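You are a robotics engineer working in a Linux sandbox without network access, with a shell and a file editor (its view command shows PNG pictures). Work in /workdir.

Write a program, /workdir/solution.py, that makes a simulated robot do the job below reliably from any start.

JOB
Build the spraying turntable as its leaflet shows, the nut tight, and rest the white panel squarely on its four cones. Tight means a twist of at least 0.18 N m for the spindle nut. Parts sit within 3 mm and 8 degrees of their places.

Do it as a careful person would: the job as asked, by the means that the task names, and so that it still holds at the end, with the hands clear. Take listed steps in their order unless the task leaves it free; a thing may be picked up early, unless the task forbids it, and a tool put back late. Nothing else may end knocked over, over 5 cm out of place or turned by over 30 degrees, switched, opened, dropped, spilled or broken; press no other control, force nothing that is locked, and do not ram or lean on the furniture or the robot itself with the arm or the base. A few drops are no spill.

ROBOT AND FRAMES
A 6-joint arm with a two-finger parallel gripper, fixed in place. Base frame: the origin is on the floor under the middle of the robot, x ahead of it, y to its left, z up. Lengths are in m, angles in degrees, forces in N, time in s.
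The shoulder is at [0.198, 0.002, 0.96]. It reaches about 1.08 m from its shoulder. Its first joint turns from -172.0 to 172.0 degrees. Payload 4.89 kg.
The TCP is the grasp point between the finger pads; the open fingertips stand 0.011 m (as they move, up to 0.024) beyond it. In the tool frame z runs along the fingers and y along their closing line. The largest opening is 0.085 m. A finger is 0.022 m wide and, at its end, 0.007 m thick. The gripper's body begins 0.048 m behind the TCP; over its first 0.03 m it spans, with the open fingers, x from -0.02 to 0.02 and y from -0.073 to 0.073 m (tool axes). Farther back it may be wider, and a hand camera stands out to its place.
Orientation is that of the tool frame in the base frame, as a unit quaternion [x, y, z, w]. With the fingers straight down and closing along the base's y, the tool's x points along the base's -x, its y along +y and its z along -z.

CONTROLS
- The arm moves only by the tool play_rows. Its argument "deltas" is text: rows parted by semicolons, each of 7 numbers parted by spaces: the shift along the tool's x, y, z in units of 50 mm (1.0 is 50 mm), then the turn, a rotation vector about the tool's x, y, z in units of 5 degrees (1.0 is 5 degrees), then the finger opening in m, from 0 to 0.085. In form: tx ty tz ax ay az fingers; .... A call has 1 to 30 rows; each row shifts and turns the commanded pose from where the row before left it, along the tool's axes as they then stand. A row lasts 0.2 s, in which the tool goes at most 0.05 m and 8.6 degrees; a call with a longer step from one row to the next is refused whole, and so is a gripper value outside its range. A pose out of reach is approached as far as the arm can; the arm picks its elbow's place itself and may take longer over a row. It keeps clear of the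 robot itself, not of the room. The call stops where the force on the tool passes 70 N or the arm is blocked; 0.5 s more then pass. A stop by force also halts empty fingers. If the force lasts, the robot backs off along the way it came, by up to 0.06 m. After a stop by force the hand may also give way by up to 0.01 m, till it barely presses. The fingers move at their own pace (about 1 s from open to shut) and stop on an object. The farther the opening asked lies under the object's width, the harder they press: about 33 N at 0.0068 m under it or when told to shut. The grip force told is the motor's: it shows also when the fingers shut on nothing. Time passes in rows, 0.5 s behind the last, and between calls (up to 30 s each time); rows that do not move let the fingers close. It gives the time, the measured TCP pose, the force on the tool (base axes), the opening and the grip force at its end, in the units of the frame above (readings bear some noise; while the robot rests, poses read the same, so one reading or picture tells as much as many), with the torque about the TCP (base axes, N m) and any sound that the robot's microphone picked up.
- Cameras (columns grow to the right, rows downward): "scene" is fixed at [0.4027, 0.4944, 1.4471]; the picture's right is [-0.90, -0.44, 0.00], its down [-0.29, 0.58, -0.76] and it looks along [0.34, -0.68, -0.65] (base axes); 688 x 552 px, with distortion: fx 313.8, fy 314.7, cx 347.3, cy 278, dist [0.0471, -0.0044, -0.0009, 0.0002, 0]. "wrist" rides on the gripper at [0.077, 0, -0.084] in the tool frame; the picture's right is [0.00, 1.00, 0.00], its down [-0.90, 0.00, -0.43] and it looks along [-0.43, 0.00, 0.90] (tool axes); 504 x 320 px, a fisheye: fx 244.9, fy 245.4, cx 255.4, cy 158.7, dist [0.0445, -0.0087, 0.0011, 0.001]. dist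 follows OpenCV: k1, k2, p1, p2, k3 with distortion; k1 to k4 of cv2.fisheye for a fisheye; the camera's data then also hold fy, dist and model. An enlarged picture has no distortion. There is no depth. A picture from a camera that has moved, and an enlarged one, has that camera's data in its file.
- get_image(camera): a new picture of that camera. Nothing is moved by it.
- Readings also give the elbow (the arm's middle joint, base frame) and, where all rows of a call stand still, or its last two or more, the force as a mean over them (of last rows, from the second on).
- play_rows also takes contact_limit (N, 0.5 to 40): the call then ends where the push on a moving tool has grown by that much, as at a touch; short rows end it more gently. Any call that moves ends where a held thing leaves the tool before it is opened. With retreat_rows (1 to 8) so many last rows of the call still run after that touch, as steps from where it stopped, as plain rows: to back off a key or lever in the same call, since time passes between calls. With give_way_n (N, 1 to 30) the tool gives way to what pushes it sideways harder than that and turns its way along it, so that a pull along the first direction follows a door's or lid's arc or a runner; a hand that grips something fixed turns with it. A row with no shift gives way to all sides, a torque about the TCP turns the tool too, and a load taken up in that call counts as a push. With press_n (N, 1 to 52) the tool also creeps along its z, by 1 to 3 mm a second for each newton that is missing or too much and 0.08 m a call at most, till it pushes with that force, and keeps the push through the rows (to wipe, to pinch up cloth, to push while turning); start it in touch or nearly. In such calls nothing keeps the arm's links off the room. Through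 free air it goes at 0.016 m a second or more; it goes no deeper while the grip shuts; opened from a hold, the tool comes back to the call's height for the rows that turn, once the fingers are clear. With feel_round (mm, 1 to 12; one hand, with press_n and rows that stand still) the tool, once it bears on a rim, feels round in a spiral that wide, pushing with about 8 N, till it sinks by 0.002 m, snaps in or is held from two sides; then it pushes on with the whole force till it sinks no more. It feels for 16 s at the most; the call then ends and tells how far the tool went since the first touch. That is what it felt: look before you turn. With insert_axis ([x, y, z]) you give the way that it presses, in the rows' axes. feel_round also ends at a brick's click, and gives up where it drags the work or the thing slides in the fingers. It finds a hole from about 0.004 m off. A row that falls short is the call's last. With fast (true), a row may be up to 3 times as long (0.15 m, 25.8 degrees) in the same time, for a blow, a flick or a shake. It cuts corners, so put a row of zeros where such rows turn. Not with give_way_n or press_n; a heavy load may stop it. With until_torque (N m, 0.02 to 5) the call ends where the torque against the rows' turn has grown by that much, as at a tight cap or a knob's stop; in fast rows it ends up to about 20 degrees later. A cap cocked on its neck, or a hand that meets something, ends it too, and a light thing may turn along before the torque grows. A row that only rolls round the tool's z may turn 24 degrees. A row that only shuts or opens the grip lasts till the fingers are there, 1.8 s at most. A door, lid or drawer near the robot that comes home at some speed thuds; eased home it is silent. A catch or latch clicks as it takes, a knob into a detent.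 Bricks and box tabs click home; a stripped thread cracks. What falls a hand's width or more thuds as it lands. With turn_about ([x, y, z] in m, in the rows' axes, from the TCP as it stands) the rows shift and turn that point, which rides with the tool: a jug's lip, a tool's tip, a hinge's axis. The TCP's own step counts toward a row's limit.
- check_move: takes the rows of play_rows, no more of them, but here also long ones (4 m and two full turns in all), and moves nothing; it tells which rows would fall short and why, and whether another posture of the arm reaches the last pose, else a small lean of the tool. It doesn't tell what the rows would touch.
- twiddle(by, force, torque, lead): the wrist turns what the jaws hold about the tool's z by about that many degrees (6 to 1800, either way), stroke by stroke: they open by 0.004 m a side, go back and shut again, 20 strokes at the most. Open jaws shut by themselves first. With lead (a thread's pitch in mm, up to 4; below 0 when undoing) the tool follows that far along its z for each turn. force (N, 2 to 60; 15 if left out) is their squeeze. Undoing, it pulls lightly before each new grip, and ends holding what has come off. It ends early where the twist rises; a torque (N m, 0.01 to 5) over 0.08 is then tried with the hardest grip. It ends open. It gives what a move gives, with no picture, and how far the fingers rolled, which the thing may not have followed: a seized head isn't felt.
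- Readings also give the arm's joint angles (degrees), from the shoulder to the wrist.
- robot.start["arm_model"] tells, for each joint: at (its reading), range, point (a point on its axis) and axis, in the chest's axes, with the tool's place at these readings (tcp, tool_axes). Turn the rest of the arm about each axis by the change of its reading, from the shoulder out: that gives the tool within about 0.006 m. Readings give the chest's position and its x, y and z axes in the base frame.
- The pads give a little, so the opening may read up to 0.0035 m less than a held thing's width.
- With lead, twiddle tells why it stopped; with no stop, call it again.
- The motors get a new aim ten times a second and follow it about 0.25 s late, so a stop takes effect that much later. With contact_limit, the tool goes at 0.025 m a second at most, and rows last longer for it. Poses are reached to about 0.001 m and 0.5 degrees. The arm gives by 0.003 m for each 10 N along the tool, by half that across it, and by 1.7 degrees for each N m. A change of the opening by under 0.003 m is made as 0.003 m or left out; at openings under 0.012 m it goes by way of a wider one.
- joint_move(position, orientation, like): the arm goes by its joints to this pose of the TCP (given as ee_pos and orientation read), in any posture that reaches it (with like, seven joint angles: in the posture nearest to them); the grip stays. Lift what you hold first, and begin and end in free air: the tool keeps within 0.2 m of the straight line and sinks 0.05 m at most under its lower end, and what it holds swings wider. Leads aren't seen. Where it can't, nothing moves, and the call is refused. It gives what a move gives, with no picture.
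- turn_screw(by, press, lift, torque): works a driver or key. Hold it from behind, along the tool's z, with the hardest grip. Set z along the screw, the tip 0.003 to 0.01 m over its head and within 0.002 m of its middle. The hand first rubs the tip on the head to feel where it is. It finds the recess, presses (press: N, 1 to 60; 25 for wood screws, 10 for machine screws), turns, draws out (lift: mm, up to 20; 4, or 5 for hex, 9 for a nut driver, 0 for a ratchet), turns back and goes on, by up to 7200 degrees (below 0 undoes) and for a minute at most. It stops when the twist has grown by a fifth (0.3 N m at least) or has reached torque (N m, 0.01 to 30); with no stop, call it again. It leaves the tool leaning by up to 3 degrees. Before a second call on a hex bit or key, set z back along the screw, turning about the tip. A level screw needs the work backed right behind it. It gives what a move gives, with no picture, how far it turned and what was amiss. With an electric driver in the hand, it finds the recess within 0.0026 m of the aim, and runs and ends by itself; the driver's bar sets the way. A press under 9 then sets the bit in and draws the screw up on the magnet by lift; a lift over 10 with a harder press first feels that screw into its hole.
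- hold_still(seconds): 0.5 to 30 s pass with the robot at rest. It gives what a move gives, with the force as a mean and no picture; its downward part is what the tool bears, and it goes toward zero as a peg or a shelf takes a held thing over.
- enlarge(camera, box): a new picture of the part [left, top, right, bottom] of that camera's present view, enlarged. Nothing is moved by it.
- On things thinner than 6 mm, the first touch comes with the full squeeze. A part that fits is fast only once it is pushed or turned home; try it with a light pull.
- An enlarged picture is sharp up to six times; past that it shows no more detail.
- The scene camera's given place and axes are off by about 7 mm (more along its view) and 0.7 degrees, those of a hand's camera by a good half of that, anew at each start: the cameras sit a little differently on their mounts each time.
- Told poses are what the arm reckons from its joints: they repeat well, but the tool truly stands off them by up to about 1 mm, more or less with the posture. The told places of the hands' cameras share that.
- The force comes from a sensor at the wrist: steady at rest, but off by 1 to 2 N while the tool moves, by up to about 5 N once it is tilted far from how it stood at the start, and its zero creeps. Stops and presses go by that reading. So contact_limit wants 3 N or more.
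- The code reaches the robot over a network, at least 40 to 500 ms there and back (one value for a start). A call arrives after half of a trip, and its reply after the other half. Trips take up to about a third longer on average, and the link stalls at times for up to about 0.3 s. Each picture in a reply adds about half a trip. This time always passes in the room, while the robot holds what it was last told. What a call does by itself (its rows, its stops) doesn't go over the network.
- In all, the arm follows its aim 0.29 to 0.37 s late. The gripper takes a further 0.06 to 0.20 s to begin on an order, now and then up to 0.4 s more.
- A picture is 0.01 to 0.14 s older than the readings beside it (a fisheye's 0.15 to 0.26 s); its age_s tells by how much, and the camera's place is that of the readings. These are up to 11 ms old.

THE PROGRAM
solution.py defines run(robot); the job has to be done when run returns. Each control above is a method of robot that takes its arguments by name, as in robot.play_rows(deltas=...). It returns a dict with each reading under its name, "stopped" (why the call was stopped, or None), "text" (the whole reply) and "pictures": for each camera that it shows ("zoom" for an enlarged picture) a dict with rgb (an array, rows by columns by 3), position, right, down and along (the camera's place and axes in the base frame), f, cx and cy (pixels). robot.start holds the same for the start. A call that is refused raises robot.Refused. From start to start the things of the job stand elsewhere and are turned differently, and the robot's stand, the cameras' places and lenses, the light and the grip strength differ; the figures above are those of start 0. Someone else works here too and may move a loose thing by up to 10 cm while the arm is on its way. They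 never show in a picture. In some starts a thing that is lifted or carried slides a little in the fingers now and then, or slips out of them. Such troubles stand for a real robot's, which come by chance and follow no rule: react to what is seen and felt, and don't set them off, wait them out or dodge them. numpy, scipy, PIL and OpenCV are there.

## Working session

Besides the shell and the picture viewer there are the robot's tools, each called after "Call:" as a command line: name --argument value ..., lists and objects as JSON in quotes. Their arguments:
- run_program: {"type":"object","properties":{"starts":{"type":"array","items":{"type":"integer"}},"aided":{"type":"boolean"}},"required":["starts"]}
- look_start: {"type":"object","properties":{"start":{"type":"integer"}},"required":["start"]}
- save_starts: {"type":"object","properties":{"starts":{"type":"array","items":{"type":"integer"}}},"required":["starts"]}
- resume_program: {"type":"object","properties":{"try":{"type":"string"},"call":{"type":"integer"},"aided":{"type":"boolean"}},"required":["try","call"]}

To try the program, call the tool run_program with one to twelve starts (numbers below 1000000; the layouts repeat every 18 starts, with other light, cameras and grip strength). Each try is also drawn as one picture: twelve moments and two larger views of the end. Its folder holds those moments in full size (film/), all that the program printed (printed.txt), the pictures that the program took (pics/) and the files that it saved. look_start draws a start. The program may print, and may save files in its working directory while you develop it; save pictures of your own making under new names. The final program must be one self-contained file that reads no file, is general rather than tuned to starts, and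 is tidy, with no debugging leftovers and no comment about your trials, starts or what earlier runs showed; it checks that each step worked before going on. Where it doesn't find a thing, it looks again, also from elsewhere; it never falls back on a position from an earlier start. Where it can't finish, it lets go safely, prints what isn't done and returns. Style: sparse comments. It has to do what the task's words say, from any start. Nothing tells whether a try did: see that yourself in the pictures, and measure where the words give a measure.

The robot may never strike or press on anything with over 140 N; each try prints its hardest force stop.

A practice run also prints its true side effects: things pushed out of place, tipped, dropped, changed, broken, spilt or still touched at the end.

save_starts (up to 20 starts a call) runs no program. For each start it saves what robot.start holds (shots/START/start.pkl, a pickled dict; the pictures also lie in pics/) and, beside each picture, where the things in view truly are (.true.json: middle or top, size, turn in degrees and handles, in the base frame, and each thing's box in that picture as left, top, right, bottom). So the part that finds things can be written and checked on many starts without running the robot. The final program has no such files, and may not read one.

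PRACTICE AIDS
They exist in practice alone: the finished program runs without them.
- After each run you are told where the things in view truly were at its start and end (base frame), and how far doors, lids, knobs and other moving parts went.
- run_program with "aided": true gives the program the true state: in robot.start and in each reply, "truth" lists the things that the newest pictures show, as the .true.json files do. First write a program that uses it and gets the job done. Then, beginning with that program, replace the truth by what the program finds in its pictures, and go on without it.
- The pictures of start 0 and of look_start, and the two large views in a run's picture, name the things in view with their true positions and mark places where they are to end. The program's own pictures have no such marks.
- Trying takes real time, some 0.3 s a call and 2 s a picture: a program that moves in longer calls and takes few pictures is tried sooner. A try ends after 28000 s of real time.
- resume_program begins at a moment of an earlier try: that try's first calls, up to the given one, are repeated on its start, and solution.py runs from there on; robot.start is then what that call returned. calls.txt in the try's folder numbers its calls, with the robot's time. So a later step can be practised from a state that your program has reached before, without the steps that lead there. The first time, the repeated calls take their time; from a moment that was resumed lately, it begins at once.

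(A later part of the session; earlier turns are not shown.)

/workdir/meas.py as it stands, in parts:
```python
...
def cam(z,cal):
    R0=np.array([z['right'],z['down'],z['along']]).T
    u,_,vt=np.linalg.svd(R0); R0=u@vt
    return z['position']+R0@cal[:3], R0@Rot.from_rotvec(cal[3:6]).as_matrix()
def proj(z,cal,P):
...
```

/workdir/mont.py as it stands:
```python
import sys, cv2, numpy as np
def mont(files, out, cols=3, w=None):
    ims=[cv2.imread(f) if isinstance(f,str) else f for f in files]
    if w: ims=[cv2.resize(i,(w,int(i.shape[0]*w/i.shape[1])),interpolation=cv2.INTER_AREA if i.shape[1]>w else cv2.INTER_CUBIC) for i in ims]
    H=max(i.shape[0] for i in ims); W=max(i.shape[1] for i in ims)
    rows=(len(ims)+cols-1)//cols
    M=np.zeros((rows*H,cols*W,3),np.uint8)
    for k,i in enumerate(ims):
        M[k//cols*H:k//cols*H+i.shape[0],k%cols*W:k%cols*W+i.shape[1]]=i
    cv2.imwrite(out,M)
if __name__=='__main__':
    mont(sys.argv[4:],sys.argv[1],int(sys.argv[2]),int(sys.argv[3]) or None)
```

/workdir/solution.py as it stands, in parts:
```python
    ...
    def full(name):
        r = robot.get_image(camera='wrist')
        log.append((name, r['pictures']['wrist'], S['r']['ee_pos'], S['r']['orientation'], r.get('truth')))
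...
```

View /workdir/pics/a.png

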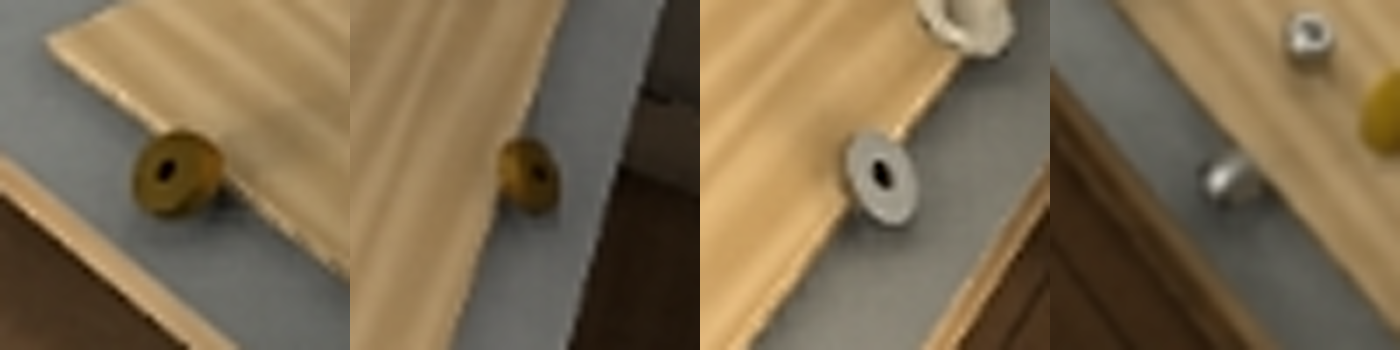

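```bash
mkdir -p /workdir/src; cd /workdir/src; cat > a_geom.py <<'EOF'
"""Builds the spraying turntable and rests the panel on its cones.

Parts are found and measured by fitting their known edges to the hand camera's pictures.
"""
import itertools

import cv2
import numpy as np
from scipy.spatial.transform import Rotation

MM = 0.001
DEG = np.pi / 180
UP = np.array([0.0, 0.0, 1.0])
inv = np.linalg.inv
norm = np.linalg.norm


class Trouble(Exception):
    """A step that cannot be finished."""


# Geometry

def frame(pos=(0, 0, 0), turn=(0, 0, 0)):
    pose = np.eye(4)
    pose[:3, :3] = Rotation.from_rotvec(turn).as_matrix()
    pose[:3, 3] = pos
    return pose


def apply(pose, points):
    return np.asarray(points) @ pose[:3, :3].T + pose[:3, 3]


def shifted(pose, by):
    return frame(by) @ pose


def upright(pos, yaw=0.0):
    return frame(pos, (0, 0, yaw))


def hand(pos, yaw=0.0, lean=0.0):
    """Fingers down; a lean above 0 raises the camera's side."""
    return upright(pos, yaw) @ frame(turn=(0, np.pi + lean, 0))


def wrap(angle, period=2 * np.pi):
    return (angle + period / 2) % period - period / 2


def heading(pose):
    return np.arctan2(-pose[0, 1], pose[1, 1])


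def tilt(pose):
    return np.arccos(np.clip(pose[2, 2], -1, 1))


def apart(a, b):
    return norm(a[:2, 3] - b[:2, 3])


def circle(angles):
    return np.stack([np.cos(angles), np.sin(angles), np.zeros_like(angles)], -1)


def grid(half_x, half_y, step):
    xs, ys = (np.arange(-round(h / step), round(h / step) + 1) * step for h in (half_x, half_y))
    return np.array([(x, y, 0.0) for x in xs for y in ys])


def fingertip(gap):
    """How far the fingertips stand beyond the TCP."""
    return np.sqrt(0.05715 ** 2 - (gap / 2 - 0.0055) ** 2) - 0.0329


def sightlines(points, eye):
    rays = eye - points
    rays /= norm(rays, axis=1, keepdims=True)
    return points[:, None] + rays[:, None] * np.geomspace(0.7 * MM, 0.11, 36)[:, None]


class Turned:
    """Round bodies (x, y, [(radius, height), ...]) and their sharp rims (x, y, radius, height), in mm."""

    def __init__(self, bodies, rims):
        self.bodies = [(np.array([x, y, 0]) * MM, np.array(line) * MM) for x, y, line in bodies]
        self.radius = max(line[:, 0].max() for _, line in self.bodies)
        self.height = max(line[:, 1].max() for _, line in self.bodies)
        self.step = np.clip(self.radius / 14, 0.9 * MM, 2.5 * MM)
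        points, tangents = [], []
        for x, y, radius, height in np.array(rims) * MM:
            count = int(np.clip(2 * np.pi * radius / self.step, 24, 90))
            angles = np.linspace(0, 2 * np.pi, count, endpoint=False)
            points.append(circle(angles) * radius + (x, y, height))
            tangents.append(circle(angles + np.pi / 2))
        self.points, self.tangents = np.vstack(points), np.vstack(tangents)

    def holds(self, points):
        inside = np.zeros(points.shape[:-1], bool)
        for centre, line in self.bodies:
            radius = np.interp(points[..., 2], line[:, 1], line[:, 0], left=0, right=0)
            inside |= np.hypot(points[..., 0] - centre[0], points[..., 1] - centre[1]) < radius - 0.05 * MM
        return inside

    def edges(self, eye):
        points, tangents = [self.points], [self.tangents]
        for centre, line in self.bodies:
            way = eye - centre
            for (r0, z0), (r1, z1) in zip(line, line[1:]):
                if z1 - z0 < 7.5 * MM:
                    continue
                slope = (r0 + (r1 - r0) * (way[2] - z0) / (z1 - z0)) / max(norm(way[:2]), 1e-6)
                if abs(slope) < 0.95:
                    share = np.linspace(0.08, 0.92, int((z1 - z0) / self.step * min(1, norm(way[:2]) / norm(way))))
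                    for out in circle(np.arctan2(way[1], way[0]) + np.array([-1, 1]) * np.arccos(slope)):
                        along = out * (r1 - r0) + UP * (z1 - z0)
                        points.append(centre + out * r0 + UP * z0 + share[:, None] * along)
                        tangents.append(np.tile(along / norm(along), (len(share), 1)))
        return np.vstack(points), np.vstack(tangents)


class Slab:
    """A block with eased edges, of which only the outline shows; sizes in mm."""

    def __init__(self, length, width, height, eased):
        self.half = np.array([length, width, height]) * MM / 2
        self.radius, self.height = norm(self.half[:2]), height * MM
        self.core = self.half - eased * MM
        self.eased = eased * MM

    def holds(self, points):
        return np.all(np.abs(points - UP * self.half[2]) < self.core, axis=-1)

    def edges(self, eye):
        eye = eye - UP * self.half[2]
        points, tangents = [], []
        for axis, *signs in itertools.product(range(3), (-1, 1), (-1, 1)):
            along, across = np.eye(3)[axis], [k for k in range(3) if k != axis]
            corner = np.zeros(3)
            corner[across] = signs * self.core[across]
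            out = np.cross(along, eye - corner)
            out *= np.sign(out @ np.sign(corner)) / norm(out)
            if np.all(out[across] * signs >= 0):
                steps = np.linspace(-0.92, 0.92, int(self.core[axis] / (1.5 * MM)))[:, None]
                points.append(corner + out * self.eased + steps * along * self.core[axis])
                tangents.append(np.tile(along, (len(steps), 1)))
        return np.vstack(points) + UP * self.half[2], np.vstack(tangents)


def lathed(line, rims):
    return Turned([(0, 0, line)], [(0, 0, *rim) for rim in rims])


SOCKETS = circle(np.arange(5) * 72 * DEG)[:, :2] * 60
PEGS = np.array([(60, 20), (-60, 20), (60, -20), (-60, -20)])
BASE = Turned([(0, 0, [(85, 0), (85, 13), (82, 16)]), (0, 0, [(4, 16), (4, 90), (3, 92)])]
              + [(x, y, [(15.5, 16), (15.5, 23)]) for x, y in SOCKETS],
              [(0, 0, 85, 13), (0, 0, 82, 16), (0, 0, 3, 92)]
              + [(x, y, radius, 23) for x, y in SOCKETS for radius in (11.2, 15.5)])
SHAPES = {
    'caster': lathed([(10, 0), (11, 1), (11, 18.4), (8.5, 21), (6.4, 21.1), (4.5, 23.5), (1, 25)],
                     [(11, 1), (11, 18.4), (8.5, 21), (6.5, 21)]),
    'bush': lathed([(17, 0), (17, 4), (9, 4.01), (9, 52)], [(17, 0), (17, 4), (9, 52), (4.45, 52)]),
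    'platter': Turned([(0, 0, [(90, 0), (90, 8), (18.2, 8.01), (18.2, 25)])]
                      + [(x, y, [(4, 8), (4, 15), (2.9, 18.5)]) for x, y in PEGS],
                      [(0, 0, 90, 0), (0, 0, 90, 8), (0, 0, 18.2, 25), (0, 0, 9.3, 25)]
                      + [(x, y, 2.9, 18.5) for x, y in PEGS]),
    'collar': lathed([(14, 0), (14, 8)], [(14, 0), (14, 8), (4.45, 8)]),
    'nut': lathed([(9, 0), (9, 4.99), (15, 5), (15, 14)], [(15, 5), (15, 14), (4.3, 14)]),
    'cone': lathed([(11, 0), (11, 22), (2, 50)], [(11, 0), (2, 50)]),
    'panel': Slab(160, 56, 15, 2),
}
EOF
cat > b_vision.py <<'EOF'


# Seeing

class View:
    """A picture of the hand camera. `mount` is the shared correction of the camera's told place."""

    def __init__(self, picture, mount, tool, gap):
        self.lens = {key: picture.get(key) for key in ('f', 'fy', 'cx', 'cy', 'dist')}
        self.told = np.eye(4)
        self.told[:3, :3] = Rotation.from_matrix(
            np.column_stack([picture[key] for key in ('right', 'down', 'along')])).as_matrix()
        self.told[:3, 3] = picture['position']
        self.mount, self.tool, self.gap = mount, tool, gap
        self.rgb = picture['rgb']
        self.size = np.array(self.rgb.shape[1::-1])
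        self.tones = cv2.GaussianBlur(np.log(self.rgb.astype(np.float32) + 10), (0, 0), 0.8)
        self.fields = {}

    @property
    def camera(self):
        return self.told @ self.mount

    @property
    def eye(self):
        return self.camera[:3, 3]

    def pixel(self, points):
        return project(self.lens, self.camera, points)

    def rays(self, pixels):
        lens = self.lens
        flat = (pixels + 0.5 - (lens['cx'], lens['cy'])) / (lens['f'], lens['fy'] or lens['f'])
        if lens['dist'] is not None:
            flat = cv2.fisheye.undistortPoints(flat[None], np.eye(3), np.asarray(lens['dist'], float))[0]
        return np.column_stack([flat, np.ones(len(flat))]) @ self.camera[:3, :3].T

    def grain(self, point):
        """The size of a pixel at that point."""
        return (point - self.eye) @ self.camera[:3, 2] / self.lens['f']

    def shows(self, points, margin=3):
        pixels = self.pixel(points)
        to_tool = inv(self.tool)
        x, y, z = np.moveaxis(sightlines(apply(to_tool, points), apply(to_tool, self.eye)), -1, 0)
        behind = fingertip(self.gap) + MM - z
        beside = np.abs(y) - self.gap / 2
        fingers = (behind > 0) & (np.abs(x) < 12 * MM + 0.1 * behind) & (beside > 0) & (beside < 10 * MM + behind / 2)
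        return np.all((pixels > margin) & (pixels < self.size - margin), axis=1) & ~fingers.any(axis=1)

    def sample(self, image, pixels):
        flat = pixels.reshape(-1, pixels.shape[-2], 2).astype(np.float32)
        values = cv2.remap(image, flat, None, cv2.INTER_LINEAR, borderMode=cv2.BORDER_REPLICATE)
        return values.reshape(*pixels.shape[:-1], -1)

    def field(self, blur):
        """Edge strength (0 to 1) times the cosine and sine of twice the edge normal's angle."""
        blur = round(max(blur, 0.5), 1)
        if blur not in self.fields:
            gx, gy = (cv2.Sobel(self.tones, cv2.CV_32F, *order) / 8 for order in ((1, 0), (0, 1)))
            field = np.dstack([(gx * gx - gy * gy).sum(2), 2 * (gx * gy).sum(2)])
            field /= (gx * gx + gy * gy).sum(2, keepdims=True) + 0.04 ** 2
            self.fields[blur] = cv2.GaussianBlur(field, (0, 0), blur)
        return self.fields[blur]


def project(lens, camera, points):
    local = (np.asarray(points) - camera[:3, 3]) @ camera[:3, :3]
    if lens['dist'] is None:
        flat = local[..., :2] / np.maximum(local[..., 2:], 1e-3)
    else:
        off = norm(local[..., :2], axis=-1, keepdims=True) + 1e-9
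        angle = np.arctan2(off, local[..., 2:])
        flat = local[..., :2] / off * angle * np.polyval([*lens['dist'][::-1], 1], angle ** 2)
    return flat * (lens['f'], lens['fy'] or lens['f']) + (lens['cx'] - 0.5, lens['cy'] - 0.5)


def outline(shape, pose, view, covers=(), whole=False):
    """The shape's edge points that face the camera, and their normals in the picture."""
    eye = apply(inv(pose), view.eye)
    points, tangents = shape.edges(eye)
    seen = ~shape.holds(sightlines(points, eye)).any(axis=1)
    for cover, place in covers:
        to_cover = inv(place)
        seen &= ~cover.holds(sightlines(apply(to_cover @ pose, points), apply(to_cover, view.eye))).any(axis=1)
    if not whole:
        seen &= view.shows(apply(pose, points))
    points, tangents = points[seen], tangents[seen]
    along = view.pixel(apply(pose, points + tangents * 1e-4)) - view.pixel(apply(pose, points))
    return points, along[:, ::-1] * (1, -1) / (norm(along, axis=1, keepdims=True) + 1e-12)


def rate(shape, pose, view, shifts, step, covers=(), most=90):
    """How well the picture's edges follow the shape's, for each shift of its pose."""
    points, normals = outline(shape, pose, view, covers, whole=True)
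    if len(points) < 8:
        return np.zeros(len(shifts))
    some = np.linspace(0, len(points) - 1, min(most, len(points))).astype(int)
    (nx, ny), points = normals[some].T, apply(pose, points[some])
    pixels = view.pixel(points + shifts[:, None])
    field = view.sample(view.field(0.4 * step / view.grain(pose[:3, 3])), pixels)
    within = np.all((pixels > 1) & (pixels < view.size - 2), axis=-1)
    return (within * (field[..., 0] * (nx * nx - ny * ny) + field[..., 1] * 2 * nx * ny)).mean(axis=1)


def seek(shape, poses, view, shifts, step, covers=(), count=1):
    """The likeliest of the poses, each at its best shift."""
    rated = []
    for pose in poses:
        scores = rate(shape, pose, view, shifts, step, covers)
        rated.append((scores.max(), shifted(pose, shifts[scores.argmax()])))
    return [pose for _, pose in sorted(rated, key=lambda entry: -entry[0])[:count]]


class Trace:
    """The picture's edges that lie within `reach` of the shape's."""

    def __init__(self, shape, pose, view, reach, covers=()):
        self.view, self.grain = view, view.grain(apply(pose, UP * shape.height / 2))
        self.points, self.normals = outline(shape, pose, view, covers)
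        self.pixels = view.pixel(apply(pose, self.points))
        self.weights = np.zeros(len(self.points))
        if not len(self.points):
            return
        span = max(2.0, reach / self.grain)
        steps = np.arange(-round(2 * span) - 2, round(2 * span) + 3) / 2
        lines = self.pixels[:, None] + self.normals[:, None] * steps[:, None]
        aside = (self.normals[:, ::-1] * (1, -1))[:, None]
        tones = np.mean([view.sample(view.tones, lines + aside * k) for k in (-2, -1, 0, 1, 2)], axis=0)
        slopes = norm(tones[:, 2:] - tones[:, :-2], axis=2)
        before, peak, after = slopes[:, :-2], slopes[:, 1:-1], slopes[:, 2:]
        steps = steps[2:-2]
        peaks = peak * (peak >= before) * (peak >= after)
        best = np.arange(len(peak)), np.argmax(peaks * np.exp(-(steps / span) ** 2), axis=1)
        bend = np.minimum(before[best] - 2 * peak[best] + after[best], -1e-9)
        offsets = steps[best[1]] + np.clip((before[best] - after[best]) / bend / 4, -0.5, 0.5)
        self.pixels = self.pixels + self.normals * offsets[:, None]
        self.weights = peaks[best] ** 2 / (peaks[best] ** 2 + 0.03 ** 2)

    def misses(self, pose):
        return ((self.view.pixel(apply(pose, self.points)) - self.pixels) * self.normals).sum(axis=1) * self.grain


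def solve(misses, weights, values, spread, outlier):
    """Robust least squares; `spread` says how far each value is expected to stray from zero."""
    free = np.flatnonzero(spread)
    values = values.copy()
    for _ in range(4):
        now = misses(values)
        slopes = np.column_stack([(misses(values + 1e-6 * np.eye(len(values))[k]) - now) / 1e-6 for k in free])
        trust = weights / (1 + (now / outlier) ** 2) / (0.5 * MM) ** 2
        prior = 1 / spread[free] ** 2
        values[free] -= np.linalg.solve(slopes.T @ (slopes * trust[:, None]) + np.diag(prior),
                                        slopes.T @ (trust * now) + prior * values[free])
    return values


def fit(shape, guess, views, shift, turn=(0, 0, 0), reach=2 * MM, covers=(), axes=np.eye(3)):
    """Refines a pose, with the expected errors `shift` (mm) and `turn` (degrees) along `axes`.

    Returns the pose and the share of the shape's edges that the pictures bear out.
    """
    pivot = np.eye(4)
    pivot[:3, :3], pivot[:3, 3] = axes, apply(guess, UP * shape.height / 2)
    rest = inv(pivot) @ guess
    spread = np.r_[np.multiply(shift, MM), np.multiply(turn, DEG)]
    values = np.zeros(6)

    def posed(change):
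        return pivot @ frame(change[:3], change[3:]) @ rest

    def misses(change):
        pose = posed(change)
        return np.concatenate([trace.misses(pose) for trace in traces])

    for span in np.geomspace(reach, 0.4 * MM, 4):
        traces = [Trace(shape, posed(values), view, span, covers) for view in views]
        weights = np.concatenate([trace.weights for trace in traces])
        if len(weights) < 20:
            return guess, 0.0
        values = solve(misses, weights, values, spread, max(span, traces[0].grain) / 3)
    slack = np.concatenate([np.full(len(trace.points), max(0.25 * MM, trace.grain)) for trace in traces])
    return posed(values), float(np.mean(weights * np.exp(-(misses(values) / slack) ** 2)))


def blue_disc(view):
    """The rough middle of the base's foot, from the size and shape of its blue patch, or None."""
    red, green, blue = np.moveaxis(view.tones, -1, 0)
    mask = cv2.morphologyEx(((blue - red > 0.42) & (blue > green)).astype(np.uint8), cv2.MORPH_OPEN, np.ones((3, 3)))
    for patch in sorted(cv2.findContours(mask, cv2.RETR_EXTERNAL, cv2.CHAIN_APPROX_NONE)[0], key=len, reverse=True):
        rays = view.rays(patch[:, 0].astype(float))
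        if len(patch) < 60 or rays[:, 2].max() > -0.2:
            continue
        hull = cv2.convexHull((rays[:, :2] / -rays[:, 2:]).astype(np.float32))
        middle, radius = cv2.minEnclosingCircle(hull)
        area = cv2.contourArea(hull)
        drop = BASE.radius / np.sqrt(area / np.pi)
        if area > 0.82 * np.pi * radius ** 2 and drop < 0.8:
            return view.eye + drop * np.array([*middle, -1]) - UP * 12 * MM
    return None


def calibrate(sightings, mount):
    """Corrects `mount` from views of the base, each with its own fitted pose; returns the base's pose."""
    traces = [Trace(BASE, pose, view, 0.6 * MM) for view, pose in sightings]
    first, old = sightings[0][1], mount.copy()

    def misses(values):
        mount[:] = old @ frame(values[:3], values[3:6])
        pose = first @ frame(values[6:9], values[9:])
        return np.concatenate([trace.misses(pose) for trace in traces])

    spread = np.r_[np.full(3, 8 * MM), np.full(3, DEG), np.full(3, 20 * MM), np.full(3, 3 * DEG)]
    values = np.zeros(12)
    for outlier in (10 * MM, MM, 0.3 * MM):
        values = solve(misses, np.concatenate([trace.weights for trace in traces]), values, spread, outlier)
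    if np.median(np.abs(misses(values))) > 0.5 * MM:
        mount[:] = old
        return None
    return first @ frame(values[6:9], values[9:])
EOF
cat > d_arm.py <<'EOF'


# Moving

class Arm:
    """Rows add to the commanded pose, so that is tracked here as `aim`."""

    OPEN = 0.085
    REACH = 0.903
    WRIST = 0.242

    def __init__(self, robot):
        self.robot, self.state = robot, robot.start
        self.aim, self.gap = self.pose, self.OPEN
        self.mount = np.eye(4)
        self.fisheye = View(robot.start['pictures']['wrist'], self.mount, self.pose, self.gap)
        self.shoulder = np.add(robot.start['chest position'], robot.start['arm_model']['point'][0])

    @property
    def pose(self):
        return frame(self.state['ee_pos'], Rotation.from_quat(self.state['orientation']).as_rotvec())

    @property
    def opening(self):
        return self.state['finger_gap']

    def overreach(self, pose):
        return norm(apply(pose, -UP * self.WRIST) - self.shoulder) - self.REACH

    def within_reach(self, pose):
        """The pose, drawn level towards the robot as far as needed."""
        for _ in range(4):
            inward = (self.shoulder - pose[:3, 3]) * (1, 1, 0)
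            pose = shifted(pose, inward / norm(inward) * max(0.0, self.overreach(pose)))
        return pose

    @staticmethod
    def steps(start, end, pace, eased):
        yaws = heading(start), heading(end)
        leans = [Rotation.from_matrix((upright((0, 0, 0), -yaw) @ pose)[:3, :3]) for yaw, pose in zip(yaws, (start, end))]
        lean = (leans[1] * leans[0].inv()).as_rotvec()
        length = max(norm(end[:3, 3] - start[:3, 3]) / pace, (abs(yaws[1] - yaws[0]) + norm(lean)) / (8 * DEG))
        count = max(1, int(np.ceil(length * (1.5 if eased else 1))))
        for share in np.arange(1, count + 1) / count:
            if eased:
                share = share * share * (3 - 2 * share)
            pos = start[:3, 3] + share * (end[:3, 3] - start[:3, 3])
            turn = Rotation.from_rotvec(lean * share) * leans[0]
            yield upright(pos, yaws[0] + share * (yaws[1] - yaws[0])) @ frame(turn=turn.as_rotvec())

    def move(self, *goals, gap=None, pace=0.045, **options):
        """Goes through the poses in straight lines; False if it was stopped on the way."""
        self.gap = self.gap if gap is None else gap
        path = [self.aim]
        for goal in goals:
            path += self.steps(path[-1], goal, pace, eased=not options)
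        for first in range(0, len(path) - 1, 30):
            leg = path[first:first + 31]
            rows = []
            for step in (inv(a) @ b for a, b in zip(leg, leg[1:])):
                turn = Rotation.from_matrix(step[:3, :3]).as_rotvec(degrees=True)
                rows.append(' '.join(f'{value:.5f}' for value in (*step[:3, 3] / 0.05, *turn / 5, self.gap)))
            self.state = self.robot.play_rows(deltas='; '.join(rows), **options)
            self.aim = leg[-1]
            if self.state['stopped'] or norm(self.pose[:3, 3] - self.aim[:3, 3]) > 12 * MM:
                self.halted(leg)
                return False
        return True

    def halted(self, leg):
        """After a stop the commanded pose lies on the rows' line, as far along as the tool got."""
        line = [pose for a, b in zip(leg, leg[1:]) for pose in self.steps(a, b, 0.1 * MM, eased=False)]
        self.aim = min(line, key=lambda pose: norm(pose[:3, 3] - self.state['ee_pos']))
        if norm(self.aim[:3, 3] - self.state['ee_pos']) > 3 * MM:
            self.aim = self.pose

    def grip(self, gap):
        self.move(self.aim, gap=gap)

    def rest(self, seconds=0.5):
        self.state = self.robot.hold_still(seconds=seconds)

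    def look(self):
        self.rest()
        return View(self.robot.get_image(camera='wrist')['pictures']['wrist'], self.mount, self.pose, self.opening)

    def zoom(self, points):
        """An enlarged picture that holds the points."""
        camera = self.pose @ inv(self.fisheye.tool) @ self.fisheye.camera
        size = self.fisheye.size
        pixels = np.clip(project(self.fisheye.lens, camera, points), 0, size)
        middle = (pixels.min(axis=0) + pixels.max(axis=0)) / 2
        half = np.maximum(np.ptp(pixels, axis=0) / 2, 20)
        box = np.r_[np.maximum(middle - half, 0), np.minimum(middle + half, size)]
        reply = self.robot.enlarge(camera='wrist', box=[int(round(edge)) for edge in box])
        return View(reply['pictures']['zoom'], self.mount, self.pose, self.opening)

    def close_up(self, shape, pose, margin):
        ring = circle(np.arange(12) * 30 * DEG) * (shape.radius + margin)
        return self.zoom(apply(pose, np.vstack([ring - UP * margin / 2, ring + UP * (shape.height + margin / 2)])))
EOF
cat > e_collect.py <<'EOF'

import pickle
LOG = []
def keep(tag, view, extra=None):
    LOG.append((tag, dict(view.lens, position=view.told[:3,3], right=view.told[:3,0], down=view.told[:3,1], along=view.told[:3,2], rgb=view.rgb), view.tool, view.gap, extra))

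def run(robot):
    arm = Arm(robot)
    start = arm.pose
    high = arm.shoulder[2] + 0.2
    arm.move(hand([*start[:2, 3], high]), hand([0.55, -0.1, high]))
    v = arm.look(); keep('over', v)
    mid = blue_disc(v); print('rough', mid)
    arm.move(hand(mid + [0, 0, 0.22]))
    v = arm.look(); keep('over2', v)
    mid = blue_disc(v); print('rough', mid)
    base = None; sightings = []
    for off, yaw, lean in (((0, 0, 0.16), 0, 0), ((0.05, 0, 0.15), 0, 20), ((0, 0.02, 0.15), 80, 0), ((-0.09, 0, 0.14), 0, -25), ((0, -0.02, 0.15), -80, 0), ((0, 0.07, 0.15), 0, 0)):
        arm.move(arm.within_reach(hand(mid + off, yaw * DEG, lean * DEG))); arm.rest()
        v = arm.zoom(mid + UP * 0.016 + circle(np.arange(12) * 30 * DEG) * 0.097)
        guesses = [upright(blue_disc(v) if blue_disc(v) is not None else mid, a * DEG) for a in range(-36, 36, 3)] if base is None else [base]
        guess = seek(BASE, guesses, v, grid(0.012, 0.012, MM), 2 * MM)[0]
        pose, q = fit(BASE, guess, [v], (5, 5, 5), (0.5, 0.5, 3), 3 * MM)
        pose, q = fit(BASE, pose, [v], (5, 5, 5), (0.5, 0.5, 3), 1.5 * MM)
        print('base', np.round(pose[:3, 3] * 1000, 1), round(heading(pose) / DEG, 2), round(q, 2), np.round((arm.pose[:3,3]-arm.aim[:3,3])*1000,2))
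        keep('base', v, pose); sightings.append((v, pose)); base = pose if base is None else base
    base = calibrate(sightings, arm.mount)
    print('BASE', np.round(base[:3, 3] * 1000, 2), np.round(Rotation.from_matrix(base[:3,:3]).as_rotvec(degrees=True), 2), np.round(arm.mount[:3, 3] * 1000, 2))
    for y in (0.32, 0.0, -0.32):
        arm.move(arm.within_reach(hand(apply(base, (-0.07, y * 0.9, 0.33)))))
        v = arm.look(); keep('station', v, apply(base, (-0.03, y, 0)))
        for dx, dy in itertools.product((-0.135, 0.07), (-0.08, 0.08)):
            c = apply(base, (dx, y + dy, 0))
            v = arm.zoom(c + grid(0.13, 0.11, 0.01) + UP * 0.02); keep('tile', v, c)
    truth = robot.get_image(camera='scene').get('truth')
    pickle.dump(dict(log=LOG, mount=arm.mount, base=base, truth=truth), open('log.pkl', 'wb'))
EOF
cat a_geom.py b_vision.py d_arm.py e_collect.py > ../solution.py
```

```text
(no output)
```

Call:
run_program --starts '[16]' --aided true

```text
start 16: the program crashed; ended at 3 s after 3 calls; force stops 0; side effects: none; picture: runs/005_start16/film.png
truly, at the start (base frame, m): ball caster middle [0.589, -0.175, 0.761], turned -86.0 degrees; ball caster middle [0.52, -0.202, 0.751], turned 88.0 degrees; ball caster middle [0.559, -0.096, 0.761], turned 75.0 degrees; ball caster middle [0.564, -0.41, 0.761], turned -5.0 degrees; ball caster middle [0.708, -0.161, 0.761], turned 54.0 degrees; nylon bush middle [0.592, -0.019, 0.775], turned -65.0 degrees; platter middle [0.742, 0.203, 0.761], turned -90.0 degrees; retaining collar middle [0.612, 0.169, 0.753], turned -5.0 degrees; painting cone middle [0.715, -0.322, 0.774], turned -34.0 degrees; painting cone middle [0.591, -0.223, 0.774], turned 85.0 degrees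; painting cone middle [0.549, -0.312, 0.774], turned 170.0 degrees; painting cone middle [0.642, -0.392, 0.774], turned 59.0 degrees; primed panel middle [0.807, -0.277, 0.756], turned -87.0 degrees; spindle nut middle [0.563, 0.078, 0.756], turned 162.0 degrees; turntable base middle [0.712, -0.047, 0.795], turned -90.0 degrees; turntable parts board middle [0.702, -0.047, 0.744], turned -90.0 degrees
truly, at the end (base frame, m): ball caster middle [0.589, -0.175, 0.761], turned -86.0 degrees; ball caster middle [0.52, -0.202, 0.751], turned 88.0 degrees; ball caster middle [0.559, -0.096, 0.761], turned 75.0 degrees; ball caster middle [0.564, -0.41, 0.761], turned -5.0 degrees; ball caster middle [0.708, -0.161, 0.761], turned 54.0 degrees; nylon bush middle [0.592, -0.019, 0.775], turned -65.0 degrees; platter middle [0.742, 0.203, 0.761], turned -90.0 degrees; retaining collar middle [0.612, 0.169, 0.753], turned -5.0 degrees; painting cone middle [0.715, -0.322, 0.774], turned -34.0 degrees; painting cone middle [0.591, -0.223, 0.774], turned 85.0 degrees; painting cone middle [0.549, -0.312, 0.774], turned 170.0 degrees; painting cone middle [0.642, -0.392, 0.774], turned 59.0 degrees; primed panel middle [0.807, -0.277, 0.756], turned -87.0 degrees; spindle nut middle [0.563, 0.078, 0.756], turned 162.0 degrees; turntable base middle [0.712, -0.047, 0.795], turned -90.0 degrees; turntable parts board middle [0.702, -0.047, 0.744], turned -90.0 degrees
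rough None
Traceback (most recent call last):
  File "solution.py", line 508, in run
    arm.move(hand(mid + [0, 0, 0.22]))
                  ~~~~^~~~~~~~~~~~~~
TypeError: unsupported operand type(s) for +: 'NoneType' and 'list'
```

```bash
cd /workdir; ls runs/005*/pics; python3 -c "
import cv2,numpy as np
im=cv2.imread('runs/005_start16/pics/003_wrist.png'); t=cv2.GaussianBlur(np.log(im.astype(np.float32)+10),(0,0),.8)
d=t[...,0]-t[...,2]
cv2.imwrite('pics/a.png',np.hstack([im,cv2.cvtColor(np.clip(d*200+128,0,255).astype(np.uint8),8),cv2.cvtColor(((d>.42)*255).astype(np.uint8),8)]))"
```

```text
000_scene.json
000_scene.png
000_wrist.json
000_wrist.png
003_wrist.json
003_wrist.png
```

View /workdir/pics/a.png

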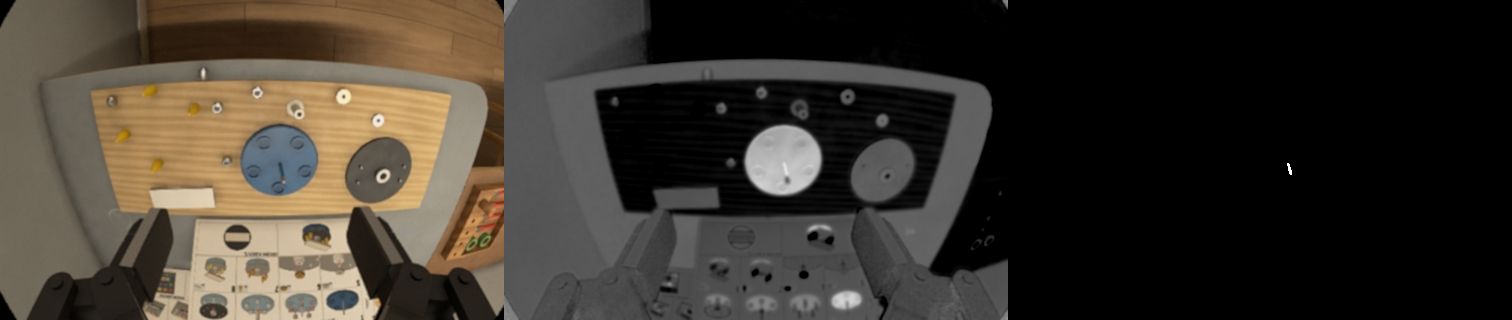

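```bash
cd /workdir/src; python3 - <<'EOF'
s=open('b_vision.py').read()
i=s.index('def blue_disc'); j=s.index('def calibrate')
s=s[:i]+'''def blue_disc(view):
    """The rough middle of the base's foot, from the bluest round patch and its size, or None."""
    blueness = view.tones[..., 2] - view.tones[..., 0]
    found = []
    for level in np.arange(1.0, -0.3, -0.06):
        mask = cv2.morphologyEx((blueness > level).astype(np.uint8), cv2.MORPH_OPEN, np.ones((3, 3)))
        for patch in cv2.findContours(mask, cv2.RETR_EXTERNAL, cv2.CHAIN_APPROX_NONE)[0]:
            rays = view.rays(patch[:, 0].astype(float))
            if len(patch) < 60 or rays[:, 2].max() > -0.2:
                continue
            rim = (rays[:, :2] / -rays[:, 2:]).astype(np.float32)
            middle, radius = cv2.minEnclosingCircle(rim)
            drop = BASE.radius / np.sqrt(cv2.contourArea(cv2.convexHull(rim)) / np.pi + 1e-9)
            if cv2.contourArea(rim) > 0.8 * np.pi * radius ** 2 and drop < 0.7:
                found.append(view.eye + drop * np.array([*middle, -1]) - UP * 12 * MM)
    same = [place for place in found if norm(place - found[0]) < 0.05]
    return np.median(same, axis=0) if same else None


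'''+s[j:]
open('b_vision.py','w').write(s)
EOF
cat a_geom.py b_vision.py d_arm.py e_collect.py > ../solution.py
```

```text
(no output)
```

Call:
run_program --starts '[16]' --aided true

```text
start 16: the program ran to its end; ended at 53 s after 46 calls; force stops 0; side effects: none; picture: runs/006_start16/film.png
truly, at the start (base frame, m): ball caster middle [0.589, -0.175, 0.761], turned -86.0 degrees; ball caster middle [0.52, -0.202, 0.751], turned 88.0 degrees; ball caster middle [0.559, -0.096, 0.761], turned 75.0 degrees; ball caster middle [0.564, -0.41, 0.761], turned -5.0 degrees; ball caster middle [0.708, -0.161, 0.761], turned 54.0 degrees; nylon bush middle [0.592, -0.019, 0.775], turned -65.0 degrees; platter middle [0.742, 0.203, 0.761], turned -90.0 degrees; retaining collar middle [0.612, 0.169, 0.753], turned -5.0 degrees; painting cone middle [0.715, -0.322, 0.774], turned -34.0 degrees; painting cone middle [0.591, -0.223, 0.774], turned 85.0 degrees; painting cone middle [0.549, -0.312, 0.774], turned 170.0 degrees; painting cone middle [0.642, -0.392, 0.774], turned 59.0 degrees; primed panel middle [0.807, -0.277, 0.756], turned -87.0 degrees; spindle nut middle [0.563, 0.078, 0.756], turned 162.0 degrees; turntable base middle [0.712, -0.047, 0.795], turned -90.0 degrees; turntable parts board middle [0.702, -0.047, 0.744], turned -90.0 degrees
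truly, at the end (base frame, m): ball caster middle [0.589, -0.175, 0.761], turned -86.0 degrees; ball caster middle [0.52, -0.202, 0.751], turned 88.0 degrees; ball caster middle [0.559, -0.096, 0.761], turned 75.0 degrees; ball caster middle [0.564, -0.41, 0.761], turned -5.0 degrees; ball caster middle [0.708, -0.161, 0.761], turned 54.0 degrees; nylon bush middle [0.592, -0.019, 0.775], turned -65.0 degrees; platter middle [0.742, 0.203, 0.761], turned -90.0 degrees; retaining collar middle [0.612, 0.169, 0.753], turned -5.0 degrees; painting cone middle [0.715, -0.322, 0.774], turned -34.0 degrees; painting cone middle [0.591, -0.223, 0.774], turned 85.0 degrees; painting cone middle [0.549, -0.312, 0.774], turned 170.0 degrees; painting cone middle [0.642, -0.392, 0.774], turned 59.0 degrees; primed panel middle [0.807, -0.277, 0.756], turned -87.0 degrees; spindle nut middle [0.563, 0.078, 0.756], turned 162.0 degrees; turntable base middle [0.712, -0.047, 0.795], turned -90.0 degrees; turntable parts board middle [0.702, -0.047, 0.744], turned -90.0 degrees
rough [ 0.71237964 -0.04617371  0.74821472]
rough [ 0.7102022  -0.04617786  0.75360389]
base [709.2 -45.3 757.1] 0.12 0.79 [0.1  0.28 0.4 ]
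base [712.7 -45.4 756.9] 0.22 0.87 [-0.2   0.28  0.2 ]
base [709.7 -49.  757.4] 0.08 0.78 [-0.1   0.28  0.2 ]
base [705.7 -45.6 755.7] -0.08 0.77 [0.3  0.38 0.2 ]
base [712.9 -44.7 757.1] 0.08 0.8 [-0.2   0.18  0.3 ]
base [709.3 -45.5 757.4] 0.07 0.81 [-0.    0.08  0.1 ]
BASE [711.64 -47.04 748.15] [ 0.02 -0.04  0.19] [-3.05 -1.98  9.12]
```

```bash
cd /workdir; cat > off.py <<'EOF'
import pickle, glob, sys, time
from mont import mont
import numpy as np
np.set_printoptions(suppress=True, precision=2, linewidth=200)
for f in sorted(glob.glob('/workdir/src/[abcd]_*.py')): exec(open(f).read())
def load(run):
    d=pickle.load(open(glob.glob(f'/workdir/runs/{run:03d}_*/log.pkl')[0],'rb'))
    d['views']=[(tag,View(p,d['mount'],tool,gap),extra) for tag,p,tool,gap,extra in d['log']]
    return d
def draw(view,items=(),gain=None,covers=()):
    g=gain or min(2.5,140/view.rgb.mean())
    im=cv2.convertScaleAbs(view.rgb[:,:,::-1],alpha=g)
    for shape,pose in items:
        P,_=outline(shape,pose,view,covers)
        for u,v in view.pixel(apply(pose,P)): cv2.circle(im,(int(u*16),int(v*16)),8,(0,0,255),-1,cv2.LINE_AA,4)
    return im
EOF
cat > t1.py <<'EOF'
from off import *
d=load(6); base=d['base']
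T=[(v,c) for tag,v,c in d['views'] if tag=='tile']
mont([draw(v) for v,c in T],'pics/a.png',4,400)
t0=time.time()
res={k:[] for k in SHAPES}
for v,c in T:
    for k in ('caster','bush','collar','nut','cone'):
        sh=SHAPES[k]
        for off in grid(0.07,0.055,0.07):
            sf=grid(0.036,0.036,1.5*MM); p=upright(c+off)
            s=rate(sh,p,v,sf,1.5*MM); i=s.argmax()
            if s[i]>0.12:
                pose,q=fit(sh,shifted(p,sf[i]),[v],(2,2,0.5))
                res[k].append((q,s[i],pose[:3,3]))
print(time.time()-t0)
for k,r in res.items():
    print(k); out=[]
    for q,s,p in sorted(r,key=lambda e:-e[0]):
        if all(norm(p-o)>0.01 for o in out) and len(out)<(7 if k in('caster','cone') else 4):
            out.append(p); t=min(d['truth'],key=lambda t:norm(np.array(t['centre'][:2])-p[:2]))
            print('   %.2f %.2f'%(q,s),t['name'],(p[:2]-t['centre'][:2])*1000)
EOF
python3 t1.py
```

```text
16.201364040374756
caster
   0.78 0.63 ball caster [ 0.13 -0.11]
   0.75 0.63 ball caster [ 0.22 -0.48]
   0.75 0.66 ball caster [-0.02 -0.51]
   0.62 0.47 ball caster [-0.08 -0.8 ]
   0.46 0.44 painting cone [-0.73 -0.67]
   0.42 0.57 painting cone [-0.1  -0.74]
   0.40 0.49 turntable base [62.37  0.13]
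bush
   0.77 0.69 nylon bush [-0.25 -0.42]
   0.39 0.33 turntable parts board [-33.06 -36.38]
   0.34 0.16 spindle nut [-80.92   8.59]
   0.33 0.38 ball caster [30.38 53.43]
platter
collar
   0.69 0.84 retaining collar [-0.09 -0.12]
   0.45 0.59 turntable parts board [-37.1  -36.13]
   0.44 0.59 turntable parts board [-37.23  35.67]
   0.39 0.46 ball caster [ 2.61 -2.74]
nut
   0.66 0.75 spindle nut [-0.48 -0.3 ]
   0.44 0.53 turntable parts board [-37.22 -36.18]
   0.42 0.27 nylon bush [-0.28 -2.8 ]
   0.39 0.45 ball caster [ 1.91 -1.35]
cone
   0.84 0.70 painting cone [-0.64 -0.49]
   0.81 0.74 painting cone [ 0.03 -0.73]
   0.71 0.62 painting cone [-0.46 -0.78]
   0.64 0.65 painting cone [-0.11 -0.41]
   0.56 0.46 ball caster [-0.09 -2.  ]
   0.48 0.25 ball caster [-43.67 -58.84]
   0.45 0.43 ball caster [-0.15 -3.33]
panel
```

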